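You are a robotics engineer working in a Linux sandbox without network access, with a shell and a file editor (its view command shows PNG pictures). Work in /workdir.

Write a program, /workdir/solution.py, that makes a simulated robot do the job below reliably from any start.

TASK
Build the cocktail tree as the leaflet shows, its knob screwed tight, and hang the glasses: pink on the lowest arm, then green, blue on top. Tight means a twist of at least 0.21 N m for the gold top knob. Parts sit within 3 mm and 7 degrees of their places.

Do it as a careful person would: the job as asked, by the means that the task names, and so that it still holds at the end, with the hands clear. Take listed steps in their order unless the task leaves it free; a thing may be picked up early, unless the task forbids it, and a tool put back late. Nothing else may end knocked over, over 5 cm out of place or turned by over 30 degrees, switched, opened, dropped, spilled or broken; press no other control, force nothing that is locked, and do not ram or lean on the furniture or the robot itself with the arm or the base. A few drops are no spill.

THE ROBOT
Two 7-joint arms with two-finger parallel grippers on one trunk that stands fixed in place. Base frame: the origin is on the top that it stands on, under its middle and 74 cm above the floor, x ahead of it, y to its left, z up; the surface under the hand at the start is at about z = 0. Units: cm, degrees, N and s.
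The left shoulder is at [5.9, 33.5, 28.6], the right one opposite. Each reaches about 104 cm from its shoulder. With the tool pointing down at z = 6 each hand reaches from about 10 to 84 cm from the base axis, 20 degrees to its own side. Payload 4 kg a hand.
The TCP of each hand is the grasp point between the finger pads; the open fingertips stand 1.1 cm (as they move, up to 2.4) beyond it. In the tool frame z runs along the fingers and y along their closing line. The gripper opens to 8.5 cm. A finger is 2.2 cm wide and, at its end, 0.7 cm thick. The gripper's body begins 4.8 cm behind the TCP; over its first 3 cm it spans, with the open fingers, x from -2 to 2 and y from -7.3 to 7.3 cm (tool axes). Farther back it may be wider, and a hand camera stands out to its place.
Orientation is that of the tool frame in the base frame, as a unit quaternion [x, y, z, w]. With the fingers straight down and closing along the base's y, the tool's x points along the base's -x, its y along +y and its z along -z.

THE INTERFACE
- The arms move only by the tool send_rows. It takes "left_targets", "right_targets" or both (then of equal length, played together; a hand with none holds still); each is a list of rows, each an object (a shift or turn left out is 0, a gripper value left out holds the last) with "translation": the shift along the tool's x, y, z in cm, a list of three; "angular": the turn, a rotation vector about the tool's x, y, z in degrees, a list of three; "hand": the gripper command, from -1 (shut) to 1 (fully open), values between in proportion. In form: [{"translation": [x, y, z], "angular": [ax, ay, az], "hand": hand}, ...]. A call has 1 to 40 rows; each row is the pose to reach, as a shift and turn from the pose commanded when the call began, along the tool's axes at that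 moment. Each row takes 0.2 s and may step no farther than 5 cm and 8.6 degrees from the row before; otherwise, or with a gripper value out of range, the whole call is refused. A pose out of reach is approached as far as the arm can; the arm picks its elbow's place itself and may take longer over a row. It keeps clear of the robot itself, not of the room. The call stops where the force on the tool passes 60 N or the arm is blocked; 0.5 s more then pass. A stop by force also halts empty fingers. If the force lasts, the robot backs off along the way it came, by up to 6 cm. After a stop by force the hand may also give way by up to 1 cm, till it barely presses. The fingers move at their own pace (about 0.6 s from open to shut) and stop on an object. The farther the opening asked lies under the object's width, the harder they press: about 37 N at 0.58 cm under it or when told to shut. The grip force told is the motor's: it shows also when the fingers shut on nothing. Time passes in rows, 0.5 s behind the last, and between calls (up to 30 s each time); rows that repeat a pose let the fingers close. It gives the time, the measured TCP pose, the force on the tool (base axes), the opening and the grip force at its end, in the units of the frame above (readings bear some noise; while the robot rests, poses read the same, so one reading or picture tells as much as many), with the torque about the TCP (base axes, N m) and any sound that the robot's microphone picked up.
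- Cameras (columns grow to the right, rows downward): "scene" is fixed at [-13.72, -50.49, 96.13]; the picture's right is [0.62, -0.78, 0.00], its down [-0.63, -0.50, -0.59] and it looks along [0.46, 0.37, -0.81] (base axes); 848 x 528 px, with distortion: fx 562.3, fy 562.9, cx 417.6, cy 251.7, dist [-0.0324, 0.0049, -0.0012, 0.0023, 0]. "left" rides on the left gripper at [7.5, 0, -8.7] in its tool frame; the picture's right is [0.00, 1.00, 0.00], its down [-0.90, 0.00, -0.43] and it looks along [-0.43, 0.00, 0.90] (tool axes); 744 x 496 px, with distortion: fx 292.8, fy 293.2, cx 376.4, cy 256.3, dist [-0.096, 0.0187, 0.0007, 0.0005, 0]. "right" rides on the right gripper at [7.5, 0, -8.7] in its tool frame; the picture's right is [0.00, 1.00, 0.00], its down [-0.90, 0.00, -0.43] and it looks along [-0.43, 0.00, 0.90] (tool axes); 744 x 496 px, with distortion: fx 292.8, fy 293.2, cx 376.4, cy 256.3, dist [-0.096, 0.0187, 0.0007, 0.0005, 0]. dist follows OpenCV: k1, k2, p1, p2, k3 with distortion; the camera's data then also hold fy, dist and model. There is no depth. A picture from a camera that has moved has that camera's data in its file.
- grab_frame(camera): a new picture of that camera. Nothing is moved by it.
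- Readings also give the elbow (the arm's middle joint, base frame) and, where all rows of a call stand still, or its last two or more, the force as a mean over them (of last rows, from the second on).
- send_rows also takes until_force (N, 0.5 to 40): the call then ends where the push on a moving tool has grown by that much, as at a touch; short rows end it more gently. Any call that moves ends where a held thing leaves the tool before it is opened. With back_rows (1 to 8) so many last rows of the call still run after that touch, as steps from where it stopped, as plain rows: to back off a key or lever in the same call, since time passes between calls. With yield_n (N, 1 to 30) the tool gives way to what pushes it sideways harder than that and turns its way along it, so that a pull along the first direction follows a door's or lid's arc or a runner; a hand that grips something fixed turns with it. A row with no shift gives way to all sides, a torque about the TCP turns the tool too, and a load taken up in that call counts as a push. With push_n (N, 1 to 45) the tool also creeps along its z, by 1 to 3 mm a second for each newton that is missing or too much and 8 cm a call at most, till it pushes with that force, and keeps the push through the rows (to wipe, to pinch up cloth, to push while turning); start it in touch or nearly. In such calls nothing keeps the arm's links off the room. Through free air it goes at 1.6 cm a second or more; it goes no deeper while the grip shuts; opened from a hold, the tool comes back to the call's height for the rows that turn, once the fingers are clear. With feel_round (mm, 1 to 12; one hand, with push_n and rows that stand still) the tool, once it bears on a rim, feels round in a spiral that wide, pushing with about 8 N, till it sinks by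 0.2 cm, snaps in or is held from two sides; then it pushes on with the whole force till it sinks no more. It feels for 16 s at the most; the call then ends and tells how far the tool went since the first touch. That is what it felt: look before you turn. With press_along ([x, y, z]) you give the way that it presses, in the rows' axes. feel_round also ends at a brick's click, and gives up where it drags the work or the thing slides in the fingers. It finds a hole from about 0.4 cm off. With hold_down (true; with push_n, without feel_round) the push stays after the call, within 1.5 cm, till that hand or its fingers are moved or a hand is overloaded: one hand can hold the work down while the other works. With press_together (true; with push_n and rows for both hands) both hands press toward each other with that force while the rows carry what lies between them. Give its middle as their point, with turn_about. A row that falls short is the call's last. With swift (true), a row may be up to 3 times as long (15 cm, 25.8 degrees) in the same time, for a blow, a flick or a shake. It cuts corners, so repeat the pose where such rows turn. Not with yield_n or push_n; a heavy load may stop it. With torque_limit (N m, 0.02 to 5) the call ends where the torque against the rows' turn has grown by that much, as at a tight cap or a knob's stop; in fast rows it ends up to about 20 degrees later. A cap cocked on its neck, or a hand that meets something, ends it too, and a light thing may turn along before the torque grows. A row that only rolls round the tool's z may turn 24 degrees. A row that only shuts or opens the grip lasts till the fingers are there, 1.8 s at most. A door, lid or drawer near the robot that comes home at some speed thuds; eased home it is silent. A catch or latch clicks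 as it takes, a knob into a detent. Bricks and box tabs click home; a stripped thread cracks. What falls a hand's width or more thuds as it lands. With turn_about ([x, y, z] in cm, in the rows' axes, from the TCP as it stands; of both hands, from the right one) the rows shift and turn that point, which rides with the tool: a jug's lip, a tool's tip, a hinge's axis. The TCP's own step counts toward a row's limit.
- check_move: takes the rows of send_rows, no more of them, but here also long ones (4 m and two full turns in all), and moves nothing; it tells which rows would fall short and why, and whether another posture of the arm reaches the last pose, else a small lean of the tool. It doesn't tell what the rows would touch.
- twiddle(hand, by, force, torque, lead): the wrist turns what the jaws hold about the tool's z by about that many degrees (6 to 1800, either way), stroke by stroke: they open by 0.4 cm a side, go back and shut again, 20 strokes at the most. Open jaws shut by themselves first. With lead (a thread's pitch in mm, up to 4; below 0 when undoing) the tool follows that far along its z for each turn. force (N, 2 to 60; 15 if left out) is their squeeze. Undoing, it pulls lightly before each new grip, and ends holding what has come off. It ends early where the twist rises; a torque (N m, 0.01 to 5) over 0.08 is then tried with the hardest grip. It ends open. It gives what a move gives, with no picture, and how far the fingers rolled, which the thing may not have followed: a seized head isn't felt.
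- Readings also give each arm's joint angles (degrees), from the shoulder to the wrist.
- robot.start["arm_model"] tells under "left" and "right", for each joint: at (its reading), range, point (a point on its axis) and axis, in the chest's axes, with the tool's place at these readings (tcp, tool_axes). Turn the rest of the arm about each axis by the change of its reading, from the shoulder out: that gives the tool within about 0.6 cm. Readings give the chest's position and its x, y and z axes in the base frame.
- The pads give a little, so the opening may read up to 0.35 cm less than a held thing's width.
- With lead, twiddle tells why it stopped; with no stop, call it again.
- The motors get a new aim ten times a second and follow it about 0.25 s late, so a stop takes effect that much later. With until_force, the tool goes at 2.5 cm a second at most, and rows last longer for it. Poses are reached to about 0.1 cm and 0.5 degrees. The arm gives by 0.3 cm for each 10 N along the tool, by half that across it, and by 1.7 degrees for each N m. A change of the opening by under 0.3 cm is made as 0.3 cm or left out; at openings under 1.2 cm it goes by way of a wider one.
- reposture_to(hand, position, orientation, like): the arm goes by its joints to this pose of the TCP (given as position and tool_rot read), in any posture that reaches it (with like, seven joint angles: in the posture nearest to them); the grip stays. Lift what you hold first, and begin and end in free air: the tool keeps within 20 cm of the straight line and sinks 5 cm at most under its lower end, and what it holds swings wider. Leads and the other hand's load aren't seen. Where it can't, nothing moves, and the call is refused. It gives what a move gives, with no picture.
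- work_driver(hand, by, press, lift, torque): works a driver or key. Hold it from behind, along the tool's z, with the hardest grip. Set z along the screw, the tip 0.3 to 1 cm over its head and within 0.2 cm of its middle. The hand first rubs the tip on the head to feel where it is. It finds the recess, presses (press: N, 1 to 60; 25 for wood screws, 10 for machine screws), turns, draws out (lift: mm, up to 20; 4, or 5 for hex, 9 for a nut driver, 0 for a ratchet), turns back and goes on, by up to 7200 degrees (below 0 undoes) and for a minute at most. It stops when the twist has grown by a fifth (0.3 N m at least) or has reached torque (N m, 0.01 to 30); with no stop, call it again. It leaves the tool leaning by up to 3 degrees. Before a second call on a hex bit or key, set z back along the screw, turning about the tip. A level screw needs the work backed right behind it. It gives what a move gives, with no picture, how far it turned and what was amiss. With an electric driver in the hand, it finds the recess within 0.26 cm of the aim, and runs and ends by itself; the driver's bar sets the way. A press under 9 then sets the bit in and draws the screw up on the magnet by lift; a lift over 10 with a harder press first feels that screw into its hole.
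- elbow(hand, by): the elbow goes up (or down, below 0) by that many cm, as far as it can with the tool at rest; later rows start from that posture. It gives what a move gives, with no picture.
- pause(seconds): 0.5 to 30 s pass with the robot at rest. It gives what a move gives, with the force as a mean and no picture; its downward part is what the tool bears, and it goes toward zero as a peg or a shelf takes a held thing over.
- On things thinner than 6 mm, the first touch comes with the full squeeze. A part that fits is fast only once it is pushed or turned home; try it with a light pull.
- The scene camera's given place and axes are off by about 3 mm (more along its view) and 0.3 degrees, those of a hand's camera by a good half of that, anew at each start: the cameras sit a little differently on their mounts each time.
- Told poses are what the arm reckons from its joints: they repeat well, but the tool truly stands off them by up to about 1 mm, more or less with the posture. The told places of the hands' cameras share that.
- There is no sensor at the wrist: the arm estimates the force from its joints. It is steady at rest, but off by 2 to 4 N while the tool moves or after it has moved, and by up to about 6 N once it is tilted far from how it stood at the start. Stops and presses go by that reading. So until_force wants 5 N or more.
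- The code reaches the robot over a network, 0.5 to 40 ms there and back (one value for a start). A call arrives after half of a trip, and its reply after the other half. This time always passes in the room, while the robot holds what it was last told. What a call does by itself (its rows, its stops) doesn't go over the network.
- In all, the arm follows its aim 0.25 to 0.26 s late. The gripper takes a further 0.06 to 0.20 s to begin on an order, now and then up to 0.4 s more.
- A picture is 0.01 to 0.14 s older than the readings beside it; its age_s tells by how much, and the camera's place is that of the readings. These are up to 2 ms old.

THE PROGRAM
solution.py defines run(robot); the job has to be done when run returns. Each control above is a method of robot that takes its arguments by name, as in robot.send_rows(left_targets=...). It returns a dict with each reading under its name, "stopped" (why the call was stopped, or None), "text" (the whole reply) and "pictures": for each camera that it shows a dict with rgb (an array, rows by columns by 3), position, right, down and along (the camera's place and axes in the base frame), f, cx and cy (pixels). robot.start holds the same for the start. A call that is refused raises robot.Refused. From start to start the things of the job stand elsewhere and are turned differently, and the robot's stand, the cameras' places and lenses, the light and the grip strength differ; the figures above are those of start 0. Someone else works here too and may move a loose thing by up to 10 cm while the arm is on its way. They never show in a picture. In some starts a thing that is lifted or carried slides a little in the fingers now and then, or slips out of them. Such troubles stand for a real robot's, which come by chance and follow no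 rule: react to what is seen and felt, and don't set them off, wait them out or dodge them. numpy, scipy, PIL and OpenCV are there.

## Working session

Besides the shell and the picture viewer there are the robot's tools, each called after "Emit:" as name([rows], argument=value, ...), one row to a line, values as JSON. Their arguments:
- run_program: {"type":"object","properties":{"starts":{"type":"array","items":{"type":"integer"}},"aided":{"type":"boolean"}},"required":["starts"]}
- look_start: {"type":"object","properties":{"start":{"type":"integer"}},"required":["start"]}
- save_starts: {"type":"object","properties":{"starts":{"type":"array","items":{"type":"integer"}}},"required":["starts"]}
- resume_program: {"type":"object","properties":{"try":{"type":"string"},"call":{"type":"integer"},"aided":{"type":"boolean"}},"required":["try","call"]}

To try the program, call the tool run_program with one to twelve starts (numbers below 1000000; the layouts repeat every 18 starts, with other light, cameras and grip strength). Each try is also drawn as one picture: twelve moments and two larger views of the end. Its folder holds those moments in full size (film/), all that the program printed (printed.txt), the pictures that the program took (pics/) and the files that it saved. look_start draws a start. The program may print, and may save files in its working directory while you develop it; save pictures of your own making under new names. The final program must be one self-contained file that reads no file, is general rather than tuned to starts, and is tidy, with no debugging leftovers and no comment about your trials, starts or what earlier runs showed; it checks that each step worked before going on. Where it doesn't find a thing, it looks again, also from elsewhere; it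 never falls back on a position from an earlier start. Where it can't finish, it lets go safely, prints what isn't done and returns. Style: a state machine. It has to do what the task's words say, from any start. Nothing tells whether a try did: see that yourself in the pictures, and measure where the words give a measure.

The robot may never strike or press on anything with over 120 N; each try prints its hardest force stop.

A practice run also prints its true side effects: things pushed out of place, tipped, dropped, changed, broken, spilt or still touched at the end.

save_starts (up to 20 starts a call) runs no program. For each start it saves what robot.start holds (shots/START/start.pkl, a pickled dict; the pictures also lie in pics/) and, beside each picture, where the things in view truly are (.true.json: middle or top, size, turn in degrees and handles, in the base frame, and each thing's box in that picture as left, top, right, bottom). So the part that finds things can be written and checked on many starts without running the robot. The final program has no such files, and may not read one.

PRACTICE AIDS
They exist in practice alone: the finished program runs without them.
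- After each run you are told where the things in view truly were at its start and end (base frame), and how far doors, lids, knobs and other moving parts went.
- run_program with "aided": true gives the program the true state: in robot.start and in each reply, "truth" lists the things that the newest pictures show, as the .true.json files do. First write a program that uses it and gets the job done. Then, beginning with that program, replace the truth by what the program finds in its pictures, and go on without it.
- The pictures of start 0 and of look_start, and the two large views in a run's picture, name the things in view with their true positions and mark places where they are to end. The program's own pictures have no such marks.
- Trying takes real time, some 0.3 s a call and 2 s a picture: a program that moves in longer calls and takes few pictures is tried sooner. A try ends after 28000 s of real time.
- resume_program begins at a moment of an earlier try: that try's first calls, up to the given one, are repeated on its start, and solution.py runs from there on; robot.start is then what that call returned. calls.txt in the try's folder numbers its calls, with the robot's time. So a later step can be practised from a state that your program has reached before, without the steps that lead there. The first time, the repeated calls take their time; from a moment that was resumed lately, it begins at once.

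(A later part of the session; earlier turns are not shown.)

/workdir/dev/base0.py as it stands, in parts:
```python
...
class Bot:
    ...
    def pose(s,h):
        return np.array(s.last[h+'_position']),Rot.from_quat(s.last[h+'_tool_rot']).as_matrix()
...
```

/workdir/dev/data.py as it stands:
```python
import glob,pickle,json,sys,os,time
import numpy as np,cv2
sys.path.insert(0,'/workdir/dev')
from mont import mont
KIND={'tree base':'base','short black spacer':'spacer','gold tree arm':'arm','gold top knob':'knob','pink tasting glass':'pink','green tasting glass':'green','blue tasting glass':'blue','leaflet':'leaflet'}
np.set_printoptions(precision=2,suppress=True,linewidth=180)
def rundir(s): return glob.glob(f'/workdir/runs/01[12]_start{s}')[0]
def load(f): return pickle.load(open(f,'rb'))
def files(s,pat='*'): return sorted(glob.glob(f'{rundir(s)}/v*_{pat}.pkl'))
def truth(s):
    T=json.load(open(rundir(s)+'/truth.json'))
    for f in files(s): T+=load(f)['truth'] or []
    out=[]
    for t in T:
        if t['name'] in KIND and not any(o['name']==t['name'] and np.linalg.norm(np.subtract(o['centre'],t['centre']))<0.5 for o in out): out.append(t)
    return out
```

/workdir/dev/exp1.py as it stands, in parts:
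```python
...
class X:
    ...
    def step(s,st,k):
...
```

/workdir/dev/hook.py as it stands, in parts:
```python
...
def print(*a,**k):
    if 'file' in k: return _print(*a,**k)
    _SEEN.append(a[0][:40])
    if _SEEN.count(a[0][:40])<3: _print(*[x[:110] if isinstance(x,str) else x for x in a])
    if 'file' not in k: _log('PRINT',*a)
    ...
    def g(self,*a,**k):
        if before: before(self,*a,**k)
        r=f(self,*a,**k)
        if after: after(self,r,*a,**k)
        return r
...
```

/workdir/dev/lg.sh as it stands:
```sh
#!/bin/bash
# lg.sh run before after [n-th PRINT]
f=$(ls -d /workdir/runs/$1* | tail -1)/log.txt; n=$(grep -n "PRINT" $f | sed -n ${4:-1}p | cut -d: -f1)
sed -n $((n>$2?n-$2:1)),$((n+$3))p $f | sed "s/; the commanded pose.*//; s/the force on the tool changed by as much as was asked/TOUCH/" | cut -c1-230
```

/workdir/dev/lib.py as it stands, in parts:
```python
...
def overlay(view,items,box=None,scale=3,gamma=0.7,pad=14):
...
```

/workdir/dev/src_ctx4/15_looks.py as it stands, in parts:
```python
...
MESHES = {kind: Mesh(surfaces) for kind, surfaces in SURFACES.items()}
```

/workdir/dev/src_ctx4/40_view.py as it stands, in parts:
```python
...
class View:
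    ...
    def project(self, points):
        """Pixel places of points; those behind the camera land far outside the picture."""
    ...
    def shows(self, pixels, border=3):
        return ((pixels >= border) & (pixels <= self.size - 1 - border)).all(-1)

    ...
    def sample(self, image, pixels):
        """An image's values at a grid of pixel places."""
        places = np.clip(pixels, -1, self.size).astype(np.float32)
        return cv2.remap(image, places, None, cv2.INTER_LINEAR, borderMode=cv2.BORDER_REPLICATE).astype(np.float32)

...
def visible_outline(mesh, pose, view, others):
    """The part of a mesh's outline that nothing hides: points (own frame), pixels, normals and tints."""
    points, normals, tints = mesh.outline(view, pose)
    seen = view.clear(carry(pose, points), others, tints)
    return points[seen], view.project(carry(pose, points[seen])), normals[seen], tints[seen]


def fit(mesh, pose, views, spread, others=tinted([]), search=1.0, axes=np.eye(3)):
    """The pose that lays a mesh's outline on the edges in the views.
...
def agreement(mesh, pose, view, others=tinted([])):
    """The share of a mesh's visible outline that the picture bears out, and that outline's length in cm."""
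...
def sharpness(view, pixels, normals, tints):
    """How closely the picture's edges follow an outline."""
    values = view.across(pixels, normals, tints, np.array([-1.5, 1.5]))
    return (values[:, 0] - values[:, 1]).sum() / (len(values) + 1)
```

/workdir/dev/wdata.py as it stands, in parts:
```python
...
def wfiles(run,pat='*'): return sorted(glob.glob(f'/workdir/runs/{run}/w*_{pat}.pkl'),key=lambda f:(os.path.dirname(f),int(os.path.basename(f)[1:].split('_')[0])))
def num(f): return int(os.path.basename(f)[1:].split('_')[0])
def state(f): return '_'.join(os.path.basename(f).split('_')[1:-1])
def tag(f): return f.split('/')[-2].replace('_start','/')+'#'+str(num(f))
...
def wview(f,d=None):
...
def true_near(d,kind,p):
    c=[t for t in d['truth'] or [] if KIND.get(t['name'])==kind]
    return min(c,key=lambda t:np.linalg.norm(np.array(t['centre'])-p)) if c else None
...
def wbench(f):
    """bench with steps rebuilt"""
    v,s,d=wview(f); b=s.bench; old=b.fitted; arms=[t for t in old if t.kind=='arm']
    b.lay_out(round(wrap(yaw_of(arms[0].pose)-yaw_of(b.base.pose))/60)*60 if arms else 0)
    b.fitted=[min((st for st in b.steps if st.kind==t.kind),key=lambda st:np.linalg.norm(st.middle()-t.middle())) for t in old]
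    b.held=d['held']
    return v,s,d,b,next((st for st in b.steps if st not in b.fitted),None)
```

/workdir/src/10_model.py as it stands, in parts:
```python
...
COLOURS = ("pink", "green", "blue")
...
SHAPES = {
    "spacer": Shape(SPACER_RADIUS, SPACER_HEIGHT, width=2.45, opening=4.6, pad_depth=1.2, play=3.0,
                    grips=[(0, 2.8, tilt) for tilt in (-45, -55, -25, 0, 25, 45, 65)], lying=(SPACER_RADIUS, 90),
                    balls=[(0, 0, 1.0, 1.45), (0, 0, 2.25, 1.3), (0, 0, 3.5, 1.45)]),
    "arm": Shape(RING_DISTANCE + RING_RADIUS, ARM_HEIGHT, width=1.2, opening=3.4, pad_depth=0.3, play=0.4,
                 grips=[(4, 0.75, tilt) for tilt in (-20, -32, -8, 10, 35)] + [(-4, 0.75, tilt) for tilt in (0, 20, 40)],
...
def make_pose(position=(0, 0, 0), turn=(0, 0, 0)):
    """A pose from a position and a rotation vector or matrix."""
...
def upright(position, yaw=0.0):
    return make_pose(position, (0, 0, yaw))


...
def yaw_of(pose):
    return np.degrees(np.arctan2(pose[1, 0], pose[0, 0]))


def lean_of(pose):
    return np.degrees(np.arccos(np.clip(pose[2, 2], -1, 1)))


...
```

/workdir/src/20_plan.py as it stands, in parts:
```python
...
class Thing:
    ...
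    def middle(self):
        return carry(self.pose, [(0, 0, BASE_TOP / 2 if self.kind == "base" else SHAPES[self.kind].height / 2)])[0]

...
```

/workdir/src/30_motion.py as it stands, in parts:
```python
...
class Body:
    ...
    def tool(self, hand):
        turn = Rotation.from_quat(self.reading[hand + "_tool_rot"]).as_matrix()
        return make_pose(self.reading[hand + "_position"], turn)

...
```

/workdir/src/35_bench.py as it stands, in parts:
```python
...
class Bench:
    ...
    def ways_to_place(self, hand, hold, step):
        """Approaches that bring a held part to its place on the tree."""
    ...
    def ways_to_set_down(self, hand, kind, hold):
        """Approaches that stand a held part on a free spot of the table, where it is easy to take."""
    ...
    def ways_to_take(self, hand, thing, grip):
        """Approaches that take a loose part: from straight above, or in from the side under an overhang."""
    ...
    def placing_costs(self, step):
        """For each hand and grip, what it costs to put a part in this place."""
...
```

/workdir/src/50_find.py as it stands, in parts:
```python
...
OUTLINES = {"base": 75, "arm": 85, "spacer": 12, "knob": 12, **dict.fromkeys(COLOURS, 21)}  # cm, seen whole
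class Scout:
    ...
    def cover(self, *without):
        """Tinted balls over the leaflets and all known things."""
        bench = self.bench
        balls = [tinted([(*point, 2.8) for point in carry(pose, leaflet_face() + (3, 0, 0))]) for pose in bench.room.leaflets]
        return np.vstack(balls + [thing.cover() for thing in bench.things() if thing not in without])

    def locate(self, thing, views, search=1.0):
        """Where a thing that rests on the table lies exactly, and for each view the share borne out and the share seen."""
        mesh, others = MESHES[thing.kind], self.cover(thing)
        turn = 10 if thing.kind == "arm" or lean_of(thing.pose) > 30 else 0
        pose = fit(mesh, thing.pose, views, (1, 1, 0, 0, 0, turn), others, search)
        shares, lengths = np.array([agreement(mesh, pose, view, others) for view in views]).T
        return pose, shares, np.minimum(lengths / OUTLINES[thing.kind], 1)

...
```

```bash
cd /workdir; dev/lg.sh 021_start5 6 40 1; cat dev/wdata.py; cat dev/v1.py
```

```text
 148.1   #88 relocate True spacer [ 39.18 -11.91   0.  ] moved 0.01 [1.   0.99] [1. 1.] err [-0.22 -0.01 -0.05] yaw -77.0 tilt 0
 148.1 == grip spacer left cpu 30
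 150.1  #89 send_rows left [ 38.33 -12.13   3.63] left [-0.03 -0.   -0.02] F [-0.4, -0.6, -0.5] gap 4.6 
 150.1   #90 relocate True spacer [ 39.12 -11.91   0.  ] moved 0.06 [0.99] [1.] err [-0.28 -0.01 -0.05] yaw -77.0 tilt 0
 151.7  #91 send_rows left [ 38.32 -12.13   3.62] left [-0.04 -0.   -0.03] F [-0.4, -0.6, -0.5] gap 2.48 
 156.2  #94 send_rows left [ 38.93 -11.99   6.57] left [-0.02 -0.02  0.03] F [-0.3, -0.7, 1.2] gap 8.53 
 157.3 PRINT Setback: STRESS toppled spacer.
 157.3 == recover spacer left cpu 30
 159.0  #96 send_rows left [ 38.9  -11.95  12.59] left [-0.05  0.02  0.05] F [0.2, -0.4, 0.7] gap 4.64 
 159.7 == search spacer left cpu 30
 159.7   missing ['spacer'] hunches [('spacer', array([ 39.19, -10.88,   1.23]))] loose []
 159.7   lookout [ 39.19 -10.88   1.23]
 162.1  #100 send_rows left [ 38.89 -11.98  14.65] left [-0.06 -0.01  0.  ] F [-0.1, -0.6, 1.0] gap 8.53 
 164.2   #102 at left [42.94 -4.39 29.53] tilt 0 cost 0.8
 164.2 == search spacer left cpu 31
 164.2   missing [] hunches [] loose [('spacer', array([ 39.2, -10.8,   1.2]), 90)]
 164.2 == measure_tree spacer left cpu 32
 174.0   #107 at right [29.5  24.35 30.2 ] tilt 0 cost 1.0
 176.4   tree True [29.51 31.78  0.  ] -14.2 err [-0.09 -0.02  0.05] yaw -14.0 tilt 0
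 176.4 == choose spacer right cpu 32
 179.8 == approach spacer right cpu 32
 187.0  #117 send_rows left [47.21 17.83 89.97] left [-0.   -0.03 -0.01] F [-0.2, -2.0, -3.0] gap 4.64 
 194.9   #120 at left [ 37.86 -11.3   13.72] tilt 45 cost 2.3
 194.9   #121 relocate True spacer [ 36.93 -11.59   1.23] moved 0.13 [1.] [1.] err [-0.25  0.07 -0.07] yaw -70.0 tilt 90
 196.9   #124 relocate True spacer [ 36.91 -11.57   1.23] moved 0.03 [1.   0.93] [1. 1.] err [-0.27  0.09 -0.07] yaw -70.0 tilt 90
 196.9 == grip spacer left cpu 34
 198.9  #125 send_rows left [ 37.74 -11.28   2.74] left [0.03 0.   0.02] F [0.2, -1.5, -1.0] gap 4.64 
 198.9   #126 relocate True spacer [ 36.92 -11.57   1.23] moved 0.01 [0.94] [1.] err [-0.26  0.09 -0.07] yaw -70.0 tilt 90
 200.5  #127 send_rows left [ 37.74 -11.27   2.77] left [0.03 0.01 0.05] F [0.2, -1.4, -1.0] gap 2.39 
 200.5 == carry spacer left cpu 34
 203.2 == set_down spacer left cpu 34
 203.2 PRINT Setback: no arm has a way to get there.
 203.2 == recover spacer left cpu 34
 203.2 == set_down spacer left cpu 34
 203.2 PRINT Setback: no arm has a way to get there.
 203.2 == recover spacer left cpu 34
 203.2 == set_down spacer left cpu 34
 203.2 PRINT Setback: no arm has a way to get there.
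 203.2 == recover spacer left cpu 34
 203.2 == set_down spacer left cpu 34
 203.2 PRINT Setback: no arm has a way to get there.
 203.2 == recover spacer left cpu 34
 203.2 == set_down spacer left cpu 34
 203.2 PRINT Setback: no arm has a way to get there.
 203.2 == recover spacer left cpu 34
 203.2 == set_down spacer left cpu 34
 203.2 PRINT Setback: no arm has a way to get there.
from lib import *
def wfiles(run,pat='*'): return sorted(glob.glob(f'/workdir/runs/{run}/w*_{pat}.pkl'),key=lambda f:(os.path.dirname(f),int(os.path.basename(f)[1:].split('_')[0])))
def num(f): return int(os.path.basename(f)[1:].split('_')[0])
def state(f): return '_'.join(os.path.basename(f).split('_')[1:-1])
def tag(f): return f.split('/')[-2].replace('_start','/')+'#'+str(num(f))
_rigs={}
def rig_of(f):
    s=int(os.path.dirname(f).split('start')[1])
    if s not in _rigs:
        p=f'/workdir/shots/{s}/start.pkl'
        st=load(p if os.path.exists(p) else rundir(18+s%18)+'/start.pkl'); r=Fake(); r.start=st; b=Body(r); _rigs[s]=(b,Eyes(b))
    return _rigs[s]
def wview(f,d=None):
    d=d or load(f); b,e=rig_of(f); b.reading=d['reading']; e.mount=d['mount']; e.scene_shift=d['shift']
    p=dict(d['pic']); p['rgb']=cv2.imdecode(p['rgb'],cv2.IMREAD_COLOR)
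    bench=Bench(b); 
    if d['room']: bench.room=Room(*d['room'])
    for k,P in d['things']:
        if k=='base': bench.base=Thing(k,P); bench.base_found=True
        elif bench.base_found and P[2,3]>1.9 and np.linalg.norm(P[:2,3]-bench.base.pose[:2,3])<10: bench.fitted.append(Thing(k,P,bench.base))
        else: bench.loose.append(Thing(k,P))
    return e.view(d['cam'],p),Scout(bench),d
def true_near(d,kind,p):
    c=[t for t in d['truth'] or [] if KIND.get(t['name'])==kind]
    return min(c,key=lambda t:np.linalg.norm(np.array(t['centre'])-p)) if c else None
def episodes(run):
    ep=[]
    for f in wfiles(run):
        if state(f) not in('grip','carry','align'): continue
        if state(f)=='grip' and ep: yield ep; ep=[]
        ep.append(f)
    if ep: yield ep
def wbench(f):
    """bench with steps rebuilt"""
    v,s,d=wview(f); b=s.bench; old=b.fitted; arms=[t for t in old if t.kind=='arm']
    b.lay_out(round(wrap(yaw_of(arms[0].pose)-yaw_of(b.base.pose))/60)*60 if arms else 0)
    b.fitted=[min((st for st in b.steps if st.kind==t.kind),key=lambda st:np.linalg.norm(st.middle()-t.middle())) for t in old]
    b.held=d['held']
    return v,s,d,b,next((st for st in b.steps if st not in b.fitted),None)
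from wdata import *
for run in ('014_start10','014_start3'):
    f=wfiles(run)[-1]; v,s,d,b,step=wbench(f)
    print(run,step.kind,b.base.pose[:3,3],[(t.kind,t.middle().round(1),round(lean_of(t.pose)),round(np.degrees(np.arctan2(t.pose[1,2],t.pose[0,2])))) for t in b.loose])
    pc=b.placing_costs(step); print({(k[0][0],k[1][2]):round(c,1) for k,c in pc.items()})
    for t in b.loose:
        if t.kind==step.kind: print({(h[0],g[2]):len(b.ways_to_take(h,t,g)) for h,g in pc})
```

```bash
cd /workdir/dev; cat lib.py | head -30; cat > v5.py <<'E'
from wdata import *
import time
for run in ('021_start5','021_start7','021_start9','021_start11'):
    f=wfiles(run,'grip_*')[-1]; v,s,d,b,step=wbench(f)
    hand=d['cam']; hold=d['hold']; tool=b.body.tool(hand)
    t=min((t for t in b.loose),key=lambda t:np.linalg.norm(t.middle()-tool[:3,3])); b.loose.remove(t); b.held=t.kind
    print(run,tag(f),step.kind,t.kind,lean_of(t.pose),'\n',hold,'\n',np.linalg.inv(hold))
    t0=time.time(); print(len(b.ways_to_place(hand,hold,step)),len(b.ways_to_set_down(hand,t.kind,hold)),time.time()-t0)
E
python3 v5.py
```

```text
from data import *
exec(''.join(open(f).read() for f in sorted(glob.glob('/workdir/src/[1-6]*.py'))))
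def tpose(t):
    k=KIND[t['name']]; return k,upright((*t['centre'][:2],t['foot_top_z'][0]),t['yaw'])
def toolof(d,h=None):
    h=h or d['cam']; r=d['reading']; return make_pose(r[h+'_position'],Rotation.from_quat(r[h+'_tool_rot']).as_matrix())
def overlay(view,items,box=None,scale=3,gamma=0.7,pad=14):
    P=[]
    for mesh,pose in items:
        p,n,t=mesh.outline(view,pose); P.append((view.project(carry(pose,p)),n))
    if box is None:
        A=np.vstack([p for p,_ in P]); lo=np.maximum(A.min(0)-pad,0).astype(int); hi=np.minimum(A.max(0)+pad,view.size).astype(int)
    else: lo,hi=np.array(box[:2]),np.array(box[2:])
    if scale>20: scale=scale/max(hi-lo)
    im=cv2.resize((255*(view.rgb[lo[1]:hi[1],lo[0]:hi[0],::-1]/255.)**gamma).astype(np.uint8),None,fx=scale,fy=scale,interpolation=cv2.INTER_CUBIC)
    for p,n in P:
        for q in (p-lo+0.5)*scale-0.5: cv2.circle(im,tuple(np.round(q*8).astype(int).tolist()),6,(255,255,0),-1,cv2.LINE_AA,3)
    return im
class Fake: pass
class Rig:
    def __init__(s,st):
        r=Fake(); r.start=st; s.body=Body(r); s.eyes=Eyes(s.body); s.st=st
        for h in HANDS: s.eyes.calibrate(h,st['pictures'][h])
    def view(s,d):
        s.body.reading=d['reading']; return s.eyes.view(d['cam'],d['pic'])
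    def start_views(s):
        s.body.reading=s.st; return [s.eyes.view(c,s.st['pictures'][c]) for c in ('left','right','scene')]
021_start5 021/5#126 spacer spacer 89.99999999999999 
 [[-0.71 -0.    0.71 -1.66]
 [ 0.   -1.   -0.   -0.  ]
 [ 0.71  0.    0.71  0.45]
 [ 0.    0.    0.    1.  ]] 
 [[-0.71  0.    0.71 -1.49]
 [-0.   -1.   -0.   -0.  ]
 [ 0.71 -0.    0.71  0.85]
 [ 0.    0.    0.    1.  ]]
0 0 0.06242990493774414
021_start7 021/7#199 spacer spacer 89.99999999999999 
 [[-0.71 -0.    0.71 -1.66]
 [ 0.   -1.    0.   -0.  ]
 [ 0.71  0.    0.71  0.45]
 [ 0.    0.    0.    1.  ]] 
 [[-0.71  0.    0.71 -1.49]
 [-0.   -1.    0.   -0.  ]
 [ 0.71  0.    0.71  0.85]
 [ 0.    0.    0.    1.  ]]
0 0 0.05569648742675781
021_start9 021/9#177 spacer spacer 89.99999999999999 
 [[-0.71 -0.    0.71 -1.66]
 [ 0.   -1.    0.    0.  ]
 [ 0.71  0.    0.71  0.45]
 [ 0.    0.    0.    1.  ]] 
 [[-0.71  0.    0.71 -1.49]
 [-0.   -1.    0.   -0.  ]
 [ 0.71 -0.    0.71  0.85]
 [ 0.    0.    0.    1.  ]]
0 0 0.0593867301940918
021_start11 021/11#211 spacer spacer 89.99999999999999 
 [[-0.71 -0.    0.71 -1.66]
 [ 0.   -1.   -0.    0.  ]
 [ 0.71  0.    0.71  0.45]
 [ 0.    0.    0.    1.  ]] 
 [[-0.71  0.    0.71 -1.49]
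 [-0.   -1.    0.    0.  ]
 [ 0.71  0.    0.71  0.85]
 [ 0.    0.    0.    1.  ]]
0 0 0.05785012245178223
```

```bash
cd /workdir; grep -n "PRINT" runs/021_start0/log.txt | cut -c1-150 | head -30; n=$(grep -n "toppled knob" runs/021_start0/log.txt | cut -d: -f1); sed -n $((n-3)),$((n+75))p runs/021_start0/log.txt | cut -c1-220
```

```text
19:  78.0 PRINT Setback: STRESS toppled spacer.
183: 419.6 PRINT The arm is no longer under the hand.
225: 514.0 PRINT Setback: STRESS toppled knob.
240: 538.3 PRINT A part is no longer where it was.
268: 622.6 PRINT Setback: the knob does not go down to its seat.
306: 731.6 PRINT Setback: the knob does not go down to its seat.
343: 821.3 PRINT Setback: the knob does not go down to its seat.
386: 899.0 PRINT Setback: the knob is not on the stud.
879:1717.0 PRINT Not done: fit a knob, fit a pink, fit a pink, fit a green, fit a green, fit a blue, fit a blue, tighten the knob
 506.8   #316 relocate True knob [ 31.91 -36.47   0.  ] moved 0.01 [1.] [0.96] err [-0.09 -0.07 -0.05] yaw 70.0 tilt 0
 508.4  #317 send_rows left [ 31.93 -36.06   3.83] left [0.03 0.01 0.  ] F [0.7, 0.7, 2.9] gap 3.12 
 512.8  #320 send_rows left [ 31.88 -36.3    6.35] left [-0.02  0.39 -0.05] F [1.0, -0.1, 0.5] gap 8.52 
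 514.0 PRINT Setback: STRESS toppled knob.
 514.0 == recover knob left cpu 75
 515.5  #322 send_rows left [ 31.91 -34.03  11.9 ] left [ 0.08  0.08 -0.06] F [-0.3, -0.1, 0.3] gap 5.44 
 516.5 == search knob left cpu 75
 516.5   missing [] hunches [] loose []
 516.5 == measure_tree knob left cpu 76
 519.3  #326 send_rows left [ 31.86 -34.05  14.78] left [ 0.03  0.06 -0.05] F [-0.7, -0.3, 0.2] gap 8.52 
 523.1   #328 at left [36.17  5.5  35.2 ] tilt 0 cost 1.1
 524.7   tree True [42.72  1.78  0.  ] -0.4 err [ 0.02 -0.12  0.05] yaw -1.0 tilt 0
 524.7 == choose knob left cpu 77
 528.2 == approach knob left cpu 77
 531.1  #336 send_rows left [36.17  5.46 35.19] left [-0.   -0.04 -0.01] F [0.1, 0.5, 0.3] gap 5.44 
 536.3   #338 at left [ 30.32 -32.96  14.83] tilt -20 cost 2.0
 536.3   #339 relocate True knob [ 30.48 -32.42   0.  ] moved 0.94 [0.62] [1.] err [0.28 0.68 0.55] yaw 34.0 tilt 90
 538.3   #342 relocate False knob [ 30.69 -32.36   0.  ] moved 0.23 [0.54 0.3 ] [1.  0.6] err [0.49 0.74 0.55] yaw 34.0 tilt 90
 538.3 PRINT A part is no longer where it was.
 540.3 == search knob left cpu 78
 540.3   missing [] hunches [] loose [('knob', array([ 30.2, -33.7,   1.6]), 90)]
 540.3 == choose knob left cpu 80
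 540.3 == approach knob left cpu 80
 550.2  #349 send_rows right [ 46.67 -32.84  92.21] left [0.02 0.   0.02] F [-1.2, 2.0, -1.8] gap 5.44 
 560.3   #352 at right [ 30.86 -34.92  13.67] tilt 48 cost 3.3
 560.3   #353 relocate True knob [ 29.16 -31.38   1.58] moved 0.38 [0.73] [1.] err [ 0.02 -0.16 -0.02] yaw 34.0 tilt 90
 562.3   #356 relocate True knob [ 29.24 -31.34   1.58] moved 0.09 [0.71 0.64] [1. 1.] err [-0.04 -0.18 -0.02] yaw 34.0 tilt 90
 562.3 == grip knob right cpu 81
 564.4  #357 send_rows right [ 30.75 -34.58   2.69] left [-0.02  0.    0.02] F [1.0, 2.8, 1.7] gap 5.44 
 564.4   #358 relocate True knob [ 29.44 -31.17   1.58] moved 0.27 [0.68] [1.] err [ 0.06 -0.05 -0.02] yaw 34.0 tilt 90
 566.0  #359 send_rows right [ 30.75 -34.56   2.7 ] left [-0.02  0.02  0.03] F [0.4, 1.9, -1.0] gap 3.2 
 566.0 == carry knob right cpu 81
 573.0   #364 at right [41.94  1.01 29.29] tilt -42 cost 2.6
 573.0 == align knob right cpu 81
 573.0   follow True base [ 0.01 -0.02  0.  ] -0.0 yaw -0.4 err [ 0.02 -0.14  0.05] yaw -1.0 tilt 0
 574.0   follow True base [ 0.03 -0.02  0.  ] -0.0 yaw -0.4 err [ 0.06 -0.15  0.05] yaw -1.0 tilt 0
 574.0 == insert knob right cpu 81
 577.8  #369 send_rows right [41.4   1.59 24.37] left [0.02 0.02 1.28] F [1.9, 0.9, 1.4] gap 3.16 ['stopped in row 12 (right hand): TOUCH']
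 579.1  #370 send_rows right [41.43  1.57 24.35] left [ 0.03 -0.02  1.26] F [1.8, 1.6, 0.7] gap 3.12 ['stopped in row 4 (right hand): TOUCH']
 582.9  #372 send_rows right [41.99  1.06 24.37] left [0.04 0.06 1.38] F [0.2, 1.3, -0.2] gap 3.12 ['stopped in row 11 (right hand): TOUCH']
 584.0  #373 send_rows right [41.96  0.97 24.37] left [-0.03 -0.09  1.38] F [-1.0, 0.7, 1.0] gap 3.12 ['stopped in row 3 (right hand): TOUCH']
 601.1  #374 send_rows right [41.9   0.35 24.33] left  F [4.7, -0.3, 8.1] gap 3.12 ['the right tool went since the first touch: [-0.08, -0.62, -0.04]']
 602.2  #375 send_rows right [41.82  0.3  24.28] left [-0.08 -0.05  1.29] F [0.6, 1.8, 3.0] gap 3.12 ['stopped in row 3 (right hand): TOUCH']
 619.1  #376 send_rows right [41.89  1.22 24.28] left  F [-1.5, 0.5, 6.8] gap 3.12 ['the right tool went since the first touch: [0.04, 0.9, -0.01]']
 620.3  #377 send_rows right [41.91  1.13 24.3 ] left [ 0.02 -0.09  1.31] F [0.0, 2.9, 1.1] gap 3.08 ['stopped in row 3 (right hand): TOUCH']
 622.6  #378 send_rows right [41.9   1.17 26.8 ] left [ 0.01 -0.05  0.01] F [1.1, 1.4, 0.0] gap 3.08 
 622.6 PRINT Setback: the knob does not go down to its seat.
 622.6 == recover knob right cpu 81
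 624.1 == set_down knob right cpu 81
 630.4   #383 at right [33.05 21.5  14.59] tilt -42 cost 5.4
 634.1  #385 send_rows right [33.06 21.56  3.7 ] left [0.01 0.06 0.21] F [-0.4, 0.8, 2.5] gap 3.08 
 634.8  #386 send_rows right [33.07 21.58  3.7 ] left [0.01 0.02 0.21] F [-0.8, -0.2, 3.5] gap 3.08 
 636.7  #387 send_rows right [33.07 21.57  3.7 ] left [0.01 0.01 0.21] F [0.0, 1.2, -0.2] gap 5.4 
 639.7 == search knob right cpu 81
 639.7   missing [] hunches [] loose []
 639.7 == measure_tree knob right cpu 81
 648.5   posture off [31.8  0.9 29.8  0.7  2.   0.1  0.1]
 650.0  #396 send_rows left [47.21 17.85 89.96] left [-0.01 -0.02 -0.02] F [0.8, 0.2, -0.9] gap 8.52 
 653.5   #398 at left [36.26  5.5  35.2 ] tilt 0 cost 1.0
 655.2   tree True [42.69  1.77  0.  ] -0.4 err [-0.01 -0.13  0.05] yaw -1.0 tilt 0
 655.2 == choose knob left cpu 82
 658.6 == approach knob left cpu 82
 669.0   #409 at right [34.02 22.13 14.9 ] tilt 0 cost 1.2
 669.0   #410 relocate True knob [33.94 21.95  0.  ] moved 0.20 [1.] [1.] err [ 0.14 -0.05 -0.05] yaw 75.0 tilt 180
 671.9   #413 relocate True knob [33.94 21.94  0.  ] moved 0.01 [1.   0.97] [1.   0.97] err [ 0.14 -0.06 -0.05] yaw 75.0 tilt 180
 671.9 == grip knob right cpu 85
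 673.9  #414 send_rows right [33.92 21.96  3.93] left [-0.02  0.02  0.03] F [-0.4, 0.4, 2.0] gap 5.4 
 673.9   #415 relocate True knob [33.93 21.91  0.  ] moved 0.03 [0.76] [0.99] err [ 0.13 -0.09 -0.05] yaw 75.0 tilt 180
 675.5  #416 send_rows right [33.91 21.96  3.9 ] left [-0.03  0.02 -0.  ] F [-0.5, 0.4, 2.0] gap 3.2 
 675.5 == carry knob right cpu 85
 681.4   #422 at right [42.69  1.77 29.6 ] tilt 0 cost 1.9
 681.4 == align knob right cpu 85
 681.4   follow True base [0.15 0.09 0.  ] 0.0 yaw -0.4 err [ 0.15 -0.04  0.05] yaw -1.0 tilt 0
 682.5   follow True base [-0.   -0.02  0.  ] 0.0 yaw -0.4 err [ 0.14 -0.05  0.05] yaw -1.0 tilt 0
 682.5 == insert knob right cpu 85
 686.5  #427 send_rows right [43.64  1.45 24.41] left [ 0.1  -0.01  1.01] F [-1.0, 0.9, 1.1] gap 3.2 ['stopped in row 13 (right hand): TOUCH']
 687.7  #428 send_rows right [43.61  1.43 24.41] left [-0.03 -0.02  1.01] F [0.3, 1.1, 0.7] gap 3.2 ['stopped in row 4 (right hand): TOUCH']
 691.4  #430 send_rows right [42.85  1.85 24.55] left [ 0.   -0.01  1.25] F [1.2, 1.4, 3.4] gap 3.2 ['stopped in row 11 (right hand): TOUCH']
 692.6  #431 send_rows right [42.86  1.85 24.55] left [0.01 0.   1.25] F [0.2, 1.8, 2.9] gap 3.2 ['stopped in row 3 (right hand): TOUCH']
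```

```bash
cd /workdir/dev; cat > v6.py <<'E'
from wdata import *
def over(t): return t.pose @ make_pose((0,0,SHAPES[t.kind].height),(180,0,0))
ims=[]
for run in ('021_start0','021_start2','014_start10'):
  for f in wfiles(run):
    d=load(f)
    L=[(k,P) for k,P in d['things'] if lean_of(P)>30 and k!='spacer']
    if not L or d['held']: continue
    v,s,d=wview(f,d)
    for t in s.bench.loose:
        if lean_of(t.pose)>30 and t.kind!='spacer' and v.shows(v.project(t.middle()),10):
            P0=t.pose; out=[]; r=np.linalg.norm(t.middle()-v.origin)
            mid=t.middle(); Q=make_pose(mid)@upright((0,0,0),180)@make_pose(-mid)@P0
            for P in (P0,Q):
                t.pose=P; p,sh,se=s.locate(t,[v],0.8); out+=[sh[0],se[0],sharpness(v,*visible_outline(MESHES[t.kind],p,v,s.cover(t))[1:])]
                if run=='021_start0' and num(f) in(353,356,358) or (run=='021_start2' and t.kind=='knob' and state(f)=='approach'): ims.append(cv2.resize(overlay(v,[(MESHES[t.kind],p)],scale=250),(250,250)))
            t.pose=P0
            print(tag(f),state(f),d['cam'],t.kind,f'{r:.0f}',np.round(out,2))
            
  if len(ims)>12: ims=ims[:12]
while len(ims)%6: ims.append(ims[0]*0)
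cv2.imwrite('/workdir/pics/a.png',np.vstack([np.hstack(ims[k:k+6]) for k in range(0,len(ims),6)]))
E
python3 v6.py | head -60
```

```text
021/0#346 choose scene knob 106 [1.   1.   0.64 1.   1.   0.94]
021/0#353 approach right knob 24 [0.73 1.   0.4  1.   1.   0.88]
021/0#356 approach right knob 17 [0.63 1.   0.29 1.   1.   0.8 ]
021/0#358 grip right knob 13 [0.68 1.   0.2  1.   1.   0.78]
021/0#562 measure_tree right knob 46 [1.   1.   0.96 0.88 1.   0.53]
021/0#564 measure_tree right knob 35 [1.   1.   0.95 0.76 1.   0.49]
021/0#568 choose scene knob 120 [1.   1.   0.95 1.   1.   0.71]
021/0#590 choose scene knob 120 [0. 0. 0. 0. 0. 0.]
021/0#611 choose scene knob 120 [0. 0. 0. 0. 0. 0.]
021/0#632 choose scene knob 120 [0. 0. 0. 0. 0. 0.]
021/0#653 choose scene knob 120 [0. 0. 0. 0. 0. 0.]
021/0#674 choose scene knob 120 [0. 0. 0. 0. 0. 0.]
021/0#697 choose scene knob 120 [0. 0. 0. 0. 0. 0.]
021/0#718 choose scene knob 120 [0. 0. 0. 0. 0. 0.]
021/0#741 choose scene knob 120 [0. 0. 0. 0. 0. 0.]
021/0#764 choose scene knob 120 [0. 0. 0. 0. 0. 0.]
021/0#787 choose scene knob 120 [0. 0. 0. 0. 0. 0.]
021/0#810 choose scene knob 120 [0. 0. 0. 0. 0. 0.]
021/0#833 choose scene knob 120 [0. 0. 0. 0. 0. 0.]
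021/0#856 choose scene knob 120 [0. 0. 0. 0. 0. 0.]
021/0#877 choose scene knob 120 [0. 0. 0. 0. 0. 0.]
021/0#898 choose scene knob 120 [0. 0. 0. 0. 0. 0.]
021/0#919 choose scene knob 120 [0. 0. 0. 0. 0. 0.]
021/0#940 choose scene knob 120 [0. 0. 0. 0. 0. 0.]
021/0#963 choose scene knob 120 [0. 0. 0. 0. 0. 0.]
021/0#984 choose scene knob 120 [0. 0. 0. 0. 0. 0.]
021/0#1005 choose scene knob 120 [0. 0. 0. 0. 0. 0.]
021/0#1026 choose scene knob 120 [0. 0. 0. 0. 0. 0.]
021/0#1047 choose scene knob 120 [0. 0. 0. 0. 0. 0.]
021/0#1068 choose scene knob 120 [0. 0. 0. 0. 0. 0.]
021/0#1089 choose scene knob 120 [0. 0. 0. 0. 0. 0.]
021/0#1112 choose scene knob 120 [0. 0. 0. 0. 0. 0.]
021/0#1135 choose scene knob 120 [0. 0. 0. 0. 0. 0.]
021/0#1156 choose scene knob 120 [0. 0. 0. 0. 0. 0.]
021/0#1177 choose scene knob 120 [0. 0. 0. 0. 0. 0.]
021/0#1198 choose scene knob 120 [0. 0. 0. 0. 0. 0.]
021/0#1222 choose scene knob 120 [0. 0. 0. 0. 0. 0.]
021/0#1243 choose scene knob 120 [0. 0. 0. 0. 0. 0.]
021/0#1264 choose scene knob 120 [0. 0. 0. 0. 0. 0.]
021/0#1288 choose scene knob 120 [0. 0. 0. 0. 0. 0.]
021/0#1311 choose scene knob 120 [0. 0. 0. 0. 0. 0.]
021/0#1332 choose scene knob 120 [0. 0. 0. 0. 0. 0.]
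021/0#1353 choose scene knob 120 [0. 0. 0. 0. 0. 0.]
021/2#370 choose scene knob 109 [0. 0. 0. 0. 0. 0.]
021/2#376 approach right knob 20 [1.   1.   0.94 0.69 1.   0.45]
021/2#379 approach right knob 15 [1.   1.   0.9  0.74 1.   0.43]
021/2#383 grip right knob 13 [0.78 0.96 0.62 0.72 1.   0.37]
014/10#488 choose scene blue 125 [1.   0.82 0.82 0.7  0.89 0.42]
014/10#489 recover left blue 37 [0.97 1.   0.6  0.57 1.   0.26]
014/10#490 recover scene blue 125 [1.   0.82 0.82 0.72 0.88 0.45]
014/10#492 measure_tree left blue 45 [1.   1.   0.64 0.67 1.   0.4 ]
014/10#494 measure_tree left blue 35 [0.99 0.95 0.59 0.57 0.94 0.34]
014/10#498 choose scene blue 125 [1.   0.82 0.79 0.71 0.86 0.44]
014/10#499 recover left blue 45 [1.   1.   0.66 0.67 1.   0.4 ]
014/10#500 recover scene blue 125 [1.   0.83 0.8  0.72 0.85 0.42]
014/10#502 measure_tree left blue 45 [1.   1.   0.67 0.67 1.   0.4 ]
014/10#504 measure_tree left blue 35 [1.   0.94 0.6  0.56 0.93 0.34]
014/10#508 choose scene blue 125 [1.   0.82 0.8  0.69 0.84 0.38]
014/10#509 recover left blue 45 [1.   1.   0.65 0.68 1.   0.4 ]
014/10#510 recover scene blue 125 [1.   0.83 0.81 0.72 0.85 0.43]Exception ignored on flushing sys.stdout:
BrokenPipeError: [Errno 32] Broken pipe
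```

```bash
cd /workdir; sed -n 365,450p runs/021_start0/log.txt | cut -c1-200
```

```text
 853.5 == carry knob right cpu 92
 860.7   #528 at right [42.85  1.86 29.6 ] tilt 0 cost 2.1
 860.7 == align knob right cpu 92
 860.7   follow True base [-0.09  0.04  0.  ] 0.0 yaw -0.5 err [ 0.06 -0.    0.05] yaw -1.0 tilt 0
 861.8   follow True base [ 0.04 -0.01  0.  ] 0.0 yaw -0.5 err [ 0.1  -0.01  0.05] yaw -1.0 tilt 0
 863.3   STRESS offset [-0.37  0.52  0.  ]
 864.0 == insert knob right cpu 93
 867.8  #536 send_rows right [43.26  2.48 24.49] left [0.01 0.07 1.09] F [0.8, 2.4, 2.0] gap 3.12 ['stopped in row 13 (right hand): TOUCH']
 869.1  #537 send_rows right [43.26  2.5  24.47] left [0.   0.02 1.07] F [2.4, 2.6, 1.2] gap 3.12 ['stopped in row 4 (right hand): TOUCH']
 872.9  #539 send_rows right [42.38  2.48 24.52] left [-0.07  0.06  1.22] F [1.1, 1.0, 2.1] gap 3.12 ['stopped in row 12 (right hand): TOUCH']
 874.1  #540 send_rows right [42.38  2.46 24.53] left [ 0.   -0.02  1.23] F [0.7, 0.6, 3.0] gap 3.12 ['stopped in row 4 (right hand): TOUCH']
 885.9  #541 send_rows right [41.6   2.99 23.98] left  F [-0.7, 1.3, 2.3] gap 3.12 ['the right tool went since the first touch: [-0.78, 0.52, -0.52]', 'stopped in row 2 (right hand): it sank and bears
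 887.0  #542 send_rows right [41.52  3.2  23.68] left [-0.08  0.21  0.38] F [-1.8, 2.0, 6.8] gap 3.12 
 887.7  #543 send_rows right [41.47  3.25 23.35] left [-0.05  0.05  0.05] F [-1.1, 1.7, 3.1] gap 3.12 
 887.7 == release knob right cpu 93
 889.2  #544 send_rows right [41.53  3.16 23.37] left [ 0.01 -0.04  0.07] F [1.3, -0.5, 1.4] gap 5.4 ['heard: thud']
 891.6 == choose knob right cpu 93
 891.6 == screw knob right cpu 93
 892.5   #549 at right [42.8   1.89 29.6 ] tilt 0 cost 1.9
 895.2  #550 send_rows right [42.83  1.86 24.08] left [ 0.03 -0.03 -0.06] F [2.2, 0.6, 0.9] gap 5.4 
 899.0  #553 twiddle right [42.83  1.88 24.09] left  F [2.5, 0.8, 1.2] gap 0.0 ['fingers rolled: 0.0', 'strokes: 0', 'stopped: the jaws are shut, and hold nothing']
 899.0 PRINT Setback: the knob is not on the stud.
 899.0 == recover knob right cpu 93
 901.3 == search knob right cpu 93
 901.3   missing [] hunches [] loose [('knob', array([28.7, 10.4,  1.6]), 90)]
 901.3 == measure_tree knob right cpu 94
 904.2  #559 send_rows right [42.79  1.81 29.61] left [-0.04 -0.07  0.01] F [-0.8, 1.5, -0.1] gap 8.52 
 906.3   #561 at right [39.05 -4.61 35.2 ] tilt 0 cost 0.9
 907.9   tree True [42.85  1.79  0.  ] -0.6 err [ 0.15 -0.11  0.05] yaw -1.0 tilt 0
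 907.9 == choose knob right cpu 95
 911.4 == approach knob right cpu 95
 915.6  #569 send_rows right [39.02 -4.6  35.19] left [-0.03  0.01 -0.01] F [1.7, 0.1, 0.4] gap 8.04 
 917.7   #571 at right [17.87  3.7  17.63] tilt -30 cost 0.8
 917.7   #572 relocate True blue [17.9   3.53  0.  ] moved 0.20 [0.93] [1.] err [ 0.1  -0.07  0.  ] yaw -120.0 tilt 0
 919.7   #575 relocate True blue [17.9   3.53  0.  ] moved 0.01 [0.93 0.83] [1. 1.] err [ 0.1  -0.07  0.  ] yaw -120.0 tilt 0
 919.7 == grip knob right cpu 98
 921.7  #576 send_rows right [18.04  3.76  6.58] left [-0.01 -0.03 -0.05] F [1.4, 0.5, 0.9] gap 8.04 
 921.7   #577 relocate True blue [17.88  3.46  0.  ] moved 0.07 [0.92] [1.] err [ 0.08 -0.14  0.  ] yaw -120.0 tilt 0
 923.3  #578 send_rows right [18.04  3.77  6.63] left [-0.01 -0.02  0.  ] F [1.9, 0.7, 1.0] gap 5.76 
 923.3 == set_down knob right cpu 98
 927.0   #583 at right [19.15  4.34 17.63] tilt -30 cost 5.2
 930.7  #585 send_rows right [19.14  4.36  6.62] left [-0.01  0.02  0.09] F [3.3, -1.1, 3.6] gap 5.76 
 932.2  #586 send_rows right [19.13  4.36  6.54] left [-0.02  0.02  0.01] F [2.9, -0.4, 1.9] gap 8.0 
 935.1 == choose knob right cpu 98
 935.1 == approach knob right cpu 98
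 939.0   #592 at right [19.15  4.37 17.63] tilt -30 cost 0.6
 939.0   #593 relocate True blue [19.1   4.03  0.  ] moved 0.12 [0.92] [1.] err [ 0.1  -0.07 -0.  ] yaw -120.0 tilt 0
 941.0   #596 relocate True blue [19.11  4.04  0.  ] moved 0.01 [0.92 0.83] [1. 1.] err [ 0.11 -0.06 -0.  ] yaw -120.0 tilt 0
 941.0 == grip knob right cpu 101
 943.0  #597 send_rows right [19.23  4.27  6.6 ] left [-0.03 -0.03 -0.03] F [1.2, -0.5, 2.0] gap 8.0 
 943.0   #598 relocate True blue [19.05  3.97  0.  ] moved 0.08 [0.92] [1.] err [ 0.05 -0.13 -0.  ] yaw -120.0 tilt 0
 944.6  #599 send_rows right [19.27  4.31  6.61] left [ 0.01  0.01 -0.02] F [1.8, -1.0, 1.2] gap 5.76 
 944.6 == set_down knob right cpu 101
 948.2   #604 at right [19.15  4.34 17.63] tilt -30 cost 5.2
 951.9  #606 send_rows right [19.14  4.34  6.61] left [-0.01  0.    0.08] F [4.1, -2.3, 4.9] gap 5.76 
 953.4  #607 send_rows right [19.13  4.34  6.49] left [-0.02  0.   -0.04] F [3.2, -0.6, 1.1] gap 8.0 
 956.1 == choose knob right cpu 102
 956.1 == approach knob right cpu 102
 960.0   #613 at right [19.13  4.33 17.63] tilt -30 cost 0.6
 960.0   #614 relocate True blue [19.07  4.    0.  ] moved 0.11 [0.91] [1.] err [ 0.17 -0.    0.  ] yaw -119.0 tilt 0
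 962.0   #617 relocate True blue [19.07  3.99  0.  ] moved 0.01 [0.91 0.83] [1. 1.] err [ 0.17 -0.01  0.  ] yaw -119.0 tilt 0
 962.0 == grip knob right cpu 105
 964.0  #618 send_rows right [19.24  4.24  6.61] left [ 0.01 -0.01 -0.02] F [1.4, 0.5, 1.2] gap 8.0 
 964.0   #619 relocate True blue [19.05  3.91  0.  ] moved 0.08 [0.93] [1.] err [ 0.15 -0.09  0.  ] yaw -119.0 tilt 0
 965.7  #620 send_rows right [19.24  4.25  6.65] left [ 0.01 -0.    0.02] F [1.7, 0.7, 1.5] gap 5.76 
 965.7 == set_down knob right cpu 105
 969.3   #625 at right [19.15  4.34 17.63] tilt -30 cost 5.2
 972.9  #627 send_rows right [19.15  4.34  6.65] left [-0.    0.    0.12] F [1.4, -1.6, 4.5] gap 5.76 
 974.4  #628 send_rows right [19.15  4.35  6.55] left [-0.    0.01  0.02] F [2.3, -1.0, 1.6] gap 8.0 
 977.4 == choose knob right cpu 105
 977.4 == approach knob right cpu 105
 981.5   #634 at right [19.14  4.34 17.63] tilt -30 cost 0.6
 981.5   #635 relocate True blue [19.07  3.99  0.  ] moved 0.13 [0.92] [1.] err [ 0.07 -0.11 -0.  ] yaw -119.0 tilt 0
 983.5   #638 relocate True blue [19.09  3.99  0.  ] moved 0.02 [0.91 0.83] [1. 1.] err [ 0.09 -0.11 -0.  ] yaw -119.0 tilt 0
 983.5 == grip knob right cpu 109
 985.5  #639 send_rows right [19.24  4.23  6.64] left [-0.01 -0.02  0.01] F [2.0, -0.7, 1.8] gap 8.0 
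 985.5   #640 relocate True blue [19.07  3.94  0.  ] moved 0.05 [0.93] [1.] err [ 0.07 -0.16 -0.  ] yaw -119.0 tilt 0
 987.1  #641 send_rows right [19.27  4.26  6.67] left [0.02 0.01 0.04] F [1.2, 0.8, 0.6] gap 5.76 
 987.1 == set_down knob right cpu 109
 990.7   #646 at right [19.15  4.34 17.63] tilt -30 cost 5.2
 994.4  #648 send_rows right [19.15  4.38  6.66] left [-0.    0.04  0.13] F [0.2, 0.7, 5.5] gap 5.76 
 995.9  #649 send_rows right [19.15  4.35  6.58] left [-0.    0.01  0.05] F [0.6, 1.1, 2.5] gap 8.0 
 998.8 == choose knob right cpu 109
 998.8 == approach knob right cpu 109
1002.5   #655 at right [19.13  4.36 17.63] tilt -30 cost 0.6
1002.5   #656 relocate True blue [19.04  3.97  0.  ] moved 0.14 [0.92] [1.] err [ 0.14 -0.03  0.  ] yaw -119.0 tilt 0
```

```bash
cd /workdir/dev; cat > v1.py <<'E'
from wdata import *
for f in ([f for f in wfiles('021_start0') if num(f)==568][0],wfiles('014_start10')[-1]):
    v,s,d,b,step=wbench(f)
    print(tag(f),step.kind,b.base.pose[:3,3],[round(yaw_of(t.pose)) for t in b.fitted if t.kind=='arm'],[(t.kind,t.middle().round(1),round(lean_of(t.pose)),round(np.degrees(np.arctan2(t.pose[1,2],t.pose[0,2])))) for t in b.loose])
    pc=b.placing_costs(step); print({(k[0][0],k[1][2]):round(float(c),1) for k,c in pc.items()})
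    for t in b.loose:
        if t.kind==step.kind: print({(h[0],g[2]):len(b.ways_to_take(h,t,g)) for h,g in pc})
    cv2.imwrite(f'/workdir/pics/{"a" if num(f)==568 else "b"}.png',v.rgb[...,::-1])
E
python3 v1.py
```

```text
021/0#568 knob [42.85  1.79  0.  ] [119, 179, -121] [('pink', array([ 34.4, -26.5,   3.3]), 0, 0), ('pink', array([ 59.1, -19.1,   3.3]), 0, 0), ('green', array([ 47.2, -44.7,   3.3]), 0, 0), ('green', array([ 28.8, -49.4,   3.3]), 0, 0), ('blue', array([ 24.8, -19.3,   3.3]), 0, 0), ('blue', array([17.7,  3.4,  3.3]), 0, 0), ('knob', array([28.7, 10.4,  1.6]), 90, -6)]
{('l', 0): 2.2, ('l', -20): 2.8, ('l', 20): 3.5, ('l', -42): 3.9, ('l', 42): 4.7, ('l', 65): 5.4, ('r', 0): 1.8, ('r', -20): 2.8, ('r', 20): 3.1, ('r', -42): 4.0, ('r', 42): 4.4, ('r', 65): 5.3}
{('l', 0): 0, ('l', -20): 0, ('l', 20): 0, ('l', -42): 0, ('l', 42): 0, ('l', 65): 0, ('r', 0): 0, ('r', -20): 0, ('r', 20): 0, ('r', -42): 0, ('r', 42): 0, ('r', 65): 0}
014/10#758 blue [ 17.52 -16.55   0.  ] [-12, 48, 108] [('blue', array([ 36. , -10.6,   2.5]), 83, 130)]
{('l', -30): 2.4, ('l', -15): 3.2, ('l', -45): 3.3, ('l', 0): 4.2, ('l', 20): 3.5, ('l', 42): 4.1, ('l', 65): 5.4, ('r', -30): 1.9, ('r', -15): 2.5, ('r', -45): 3.1, ('r', 0): 4.1, ('r', 20): 4.3, ('r', 42): 5.1, ('r', 65): 5.7}
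{('l', -30): 0, ('l', -15): 0, ('l', -45): 0, ('l', 0): 0, ('l', 20): 0, ('l', 42): 0, ('l', 65): 0, ('r', -30): 0, ('r', -15): 0, ('r', -45): 0, ('r', 0): 0, ('r', 20): 0, ('r', 42): 0, ('r', 65): 0}
```

```bash
cd /workdir/dev; cat > v7.py <<'E'
from wdata import *
import random
random.seed(1)
def over(t): return t.pose @ make_pose((0,0,SHAPES[t.kind].height),(180,0,0))
R=[]
fs=random.sample(wfiles('019_*'),160)+[f for f in wfiles('021_start0') if 385<num(f)<525]
for f in fs:
    d=load(f)
    if d['held']: continue
    v,s,d=wview(f,d)
    for t in s.bench.loose:
        if lean_of(t.pose)<30 and t.kind in('knob',*COLOURS) and v.shows(v.project(t.middle()),10):
            tr=true_near(d,t.kind,t.middle())
            if not tr or np.linalg.norm(np.array(tr['centre'])-t.middle())>1: continue
            P0=t.pose; out=[]; r=np.linalg.norm(t.middle()-v.origin)
            for P in (P0,over(t)):
                t.pose=P; m=MESHES[t.kind]; o=s.cover(t); p=fit(m,P,[v],(1,1,0,0,0,0),o,0.8); sh,se=agreement(m,p,v,o); out+=[sh,se/OUTLINES[t.kind],sharpness(v,*visible_outline(m,p,v,o)[1:])]
            t.pose=P0
            if out[1]>0.5: R.append((t.kind=='knob',tr['tilt']>90,r,*out))
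R=np.array(R,float)
for k in (1,0):
  for ud in (0,1):
    for lo,hi in((0,20),(20,35),(35,60),(60,200)):
        A=R[(R[:,0]==k)&(R[:,1]==ud)&(R[:,2]>lo)&(R[:,2]<=hi)]
        if len(A): print('knob' if k else 'glass','UD' if ud else 'up',lo,hi,len(A),'upright sharp',np.percentile(A[:,5],[0,50,100]).round(2),'flipped-upright',np.percentile(A[:,8]-A[:,5],[0,10,50,90,100]).round(2))
E
time python3 v7.py
```

```text
knob up 0 20 4 upright sharp [0.59 0.87 0.94] flipped-upright [-0.55 -0.55 -0.53 -0.46 -0.43]
knob up 20 35 3 upright sharp [0.63 0.66 0.93] flipped-upright [-0.32 -0.32 -0.29 -0.29 -0.29]
knob up 35 60 6 upright sharp [0.62 0.95 0.96] flipped-upright [-0.36 -0.36 -0.32 -0.25 -0.2 ]
knob up 60 200 8 upright sharp [0.92 0.96 0.96] flipped-upright [-0.44 -0.37 -0.24 -0.22 -0.22]
knob UD 0 20 7 upright sharp [0.29 0.39 0.42] flipped-upright [0.3  0.3  0.36 0.42 0.46]
knob UD 20 35 5 upright sharp [0.65 0.66 0.69] flipped-upright [0.04 0.05 0.09 0.1  0.1 ]
knob UD 35 60 2 upright sharp [0.66 0.74 0.82] flipped-upright [0.11 0.12 0.18 0.23 0.24]
knob UD 60 200 3 upright sharp [0.81 0.83 0.84] flipped-upright [0.09 0.1  0.13 0.15 0.15]
glass up 0 20 29 upright sharp [0.41 0.58 0.74] flipped-upright [-0.6  -0.5  -0.4  -0.29 -0.21]
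glass up 20 35 44 upright sharp [0.48 0.67 0.9 ] flipped-upright [-0.6  -0.51 -0.41 -0.34 -0.29]
glass up 35 60 92 upright sharp [0.42 0.73 0.94] flipped-upright [-0.59 -0.53 -0.44 -0.33 -0.19]
glass up 60 200 102 upright sharp [0.66 0.82 0.93] flipped-upright [-0.55 -0.5  -0.45 -0.33 -0.28]
real	0m12.967s
user	0m12.411s
sys	0m0.743s
```

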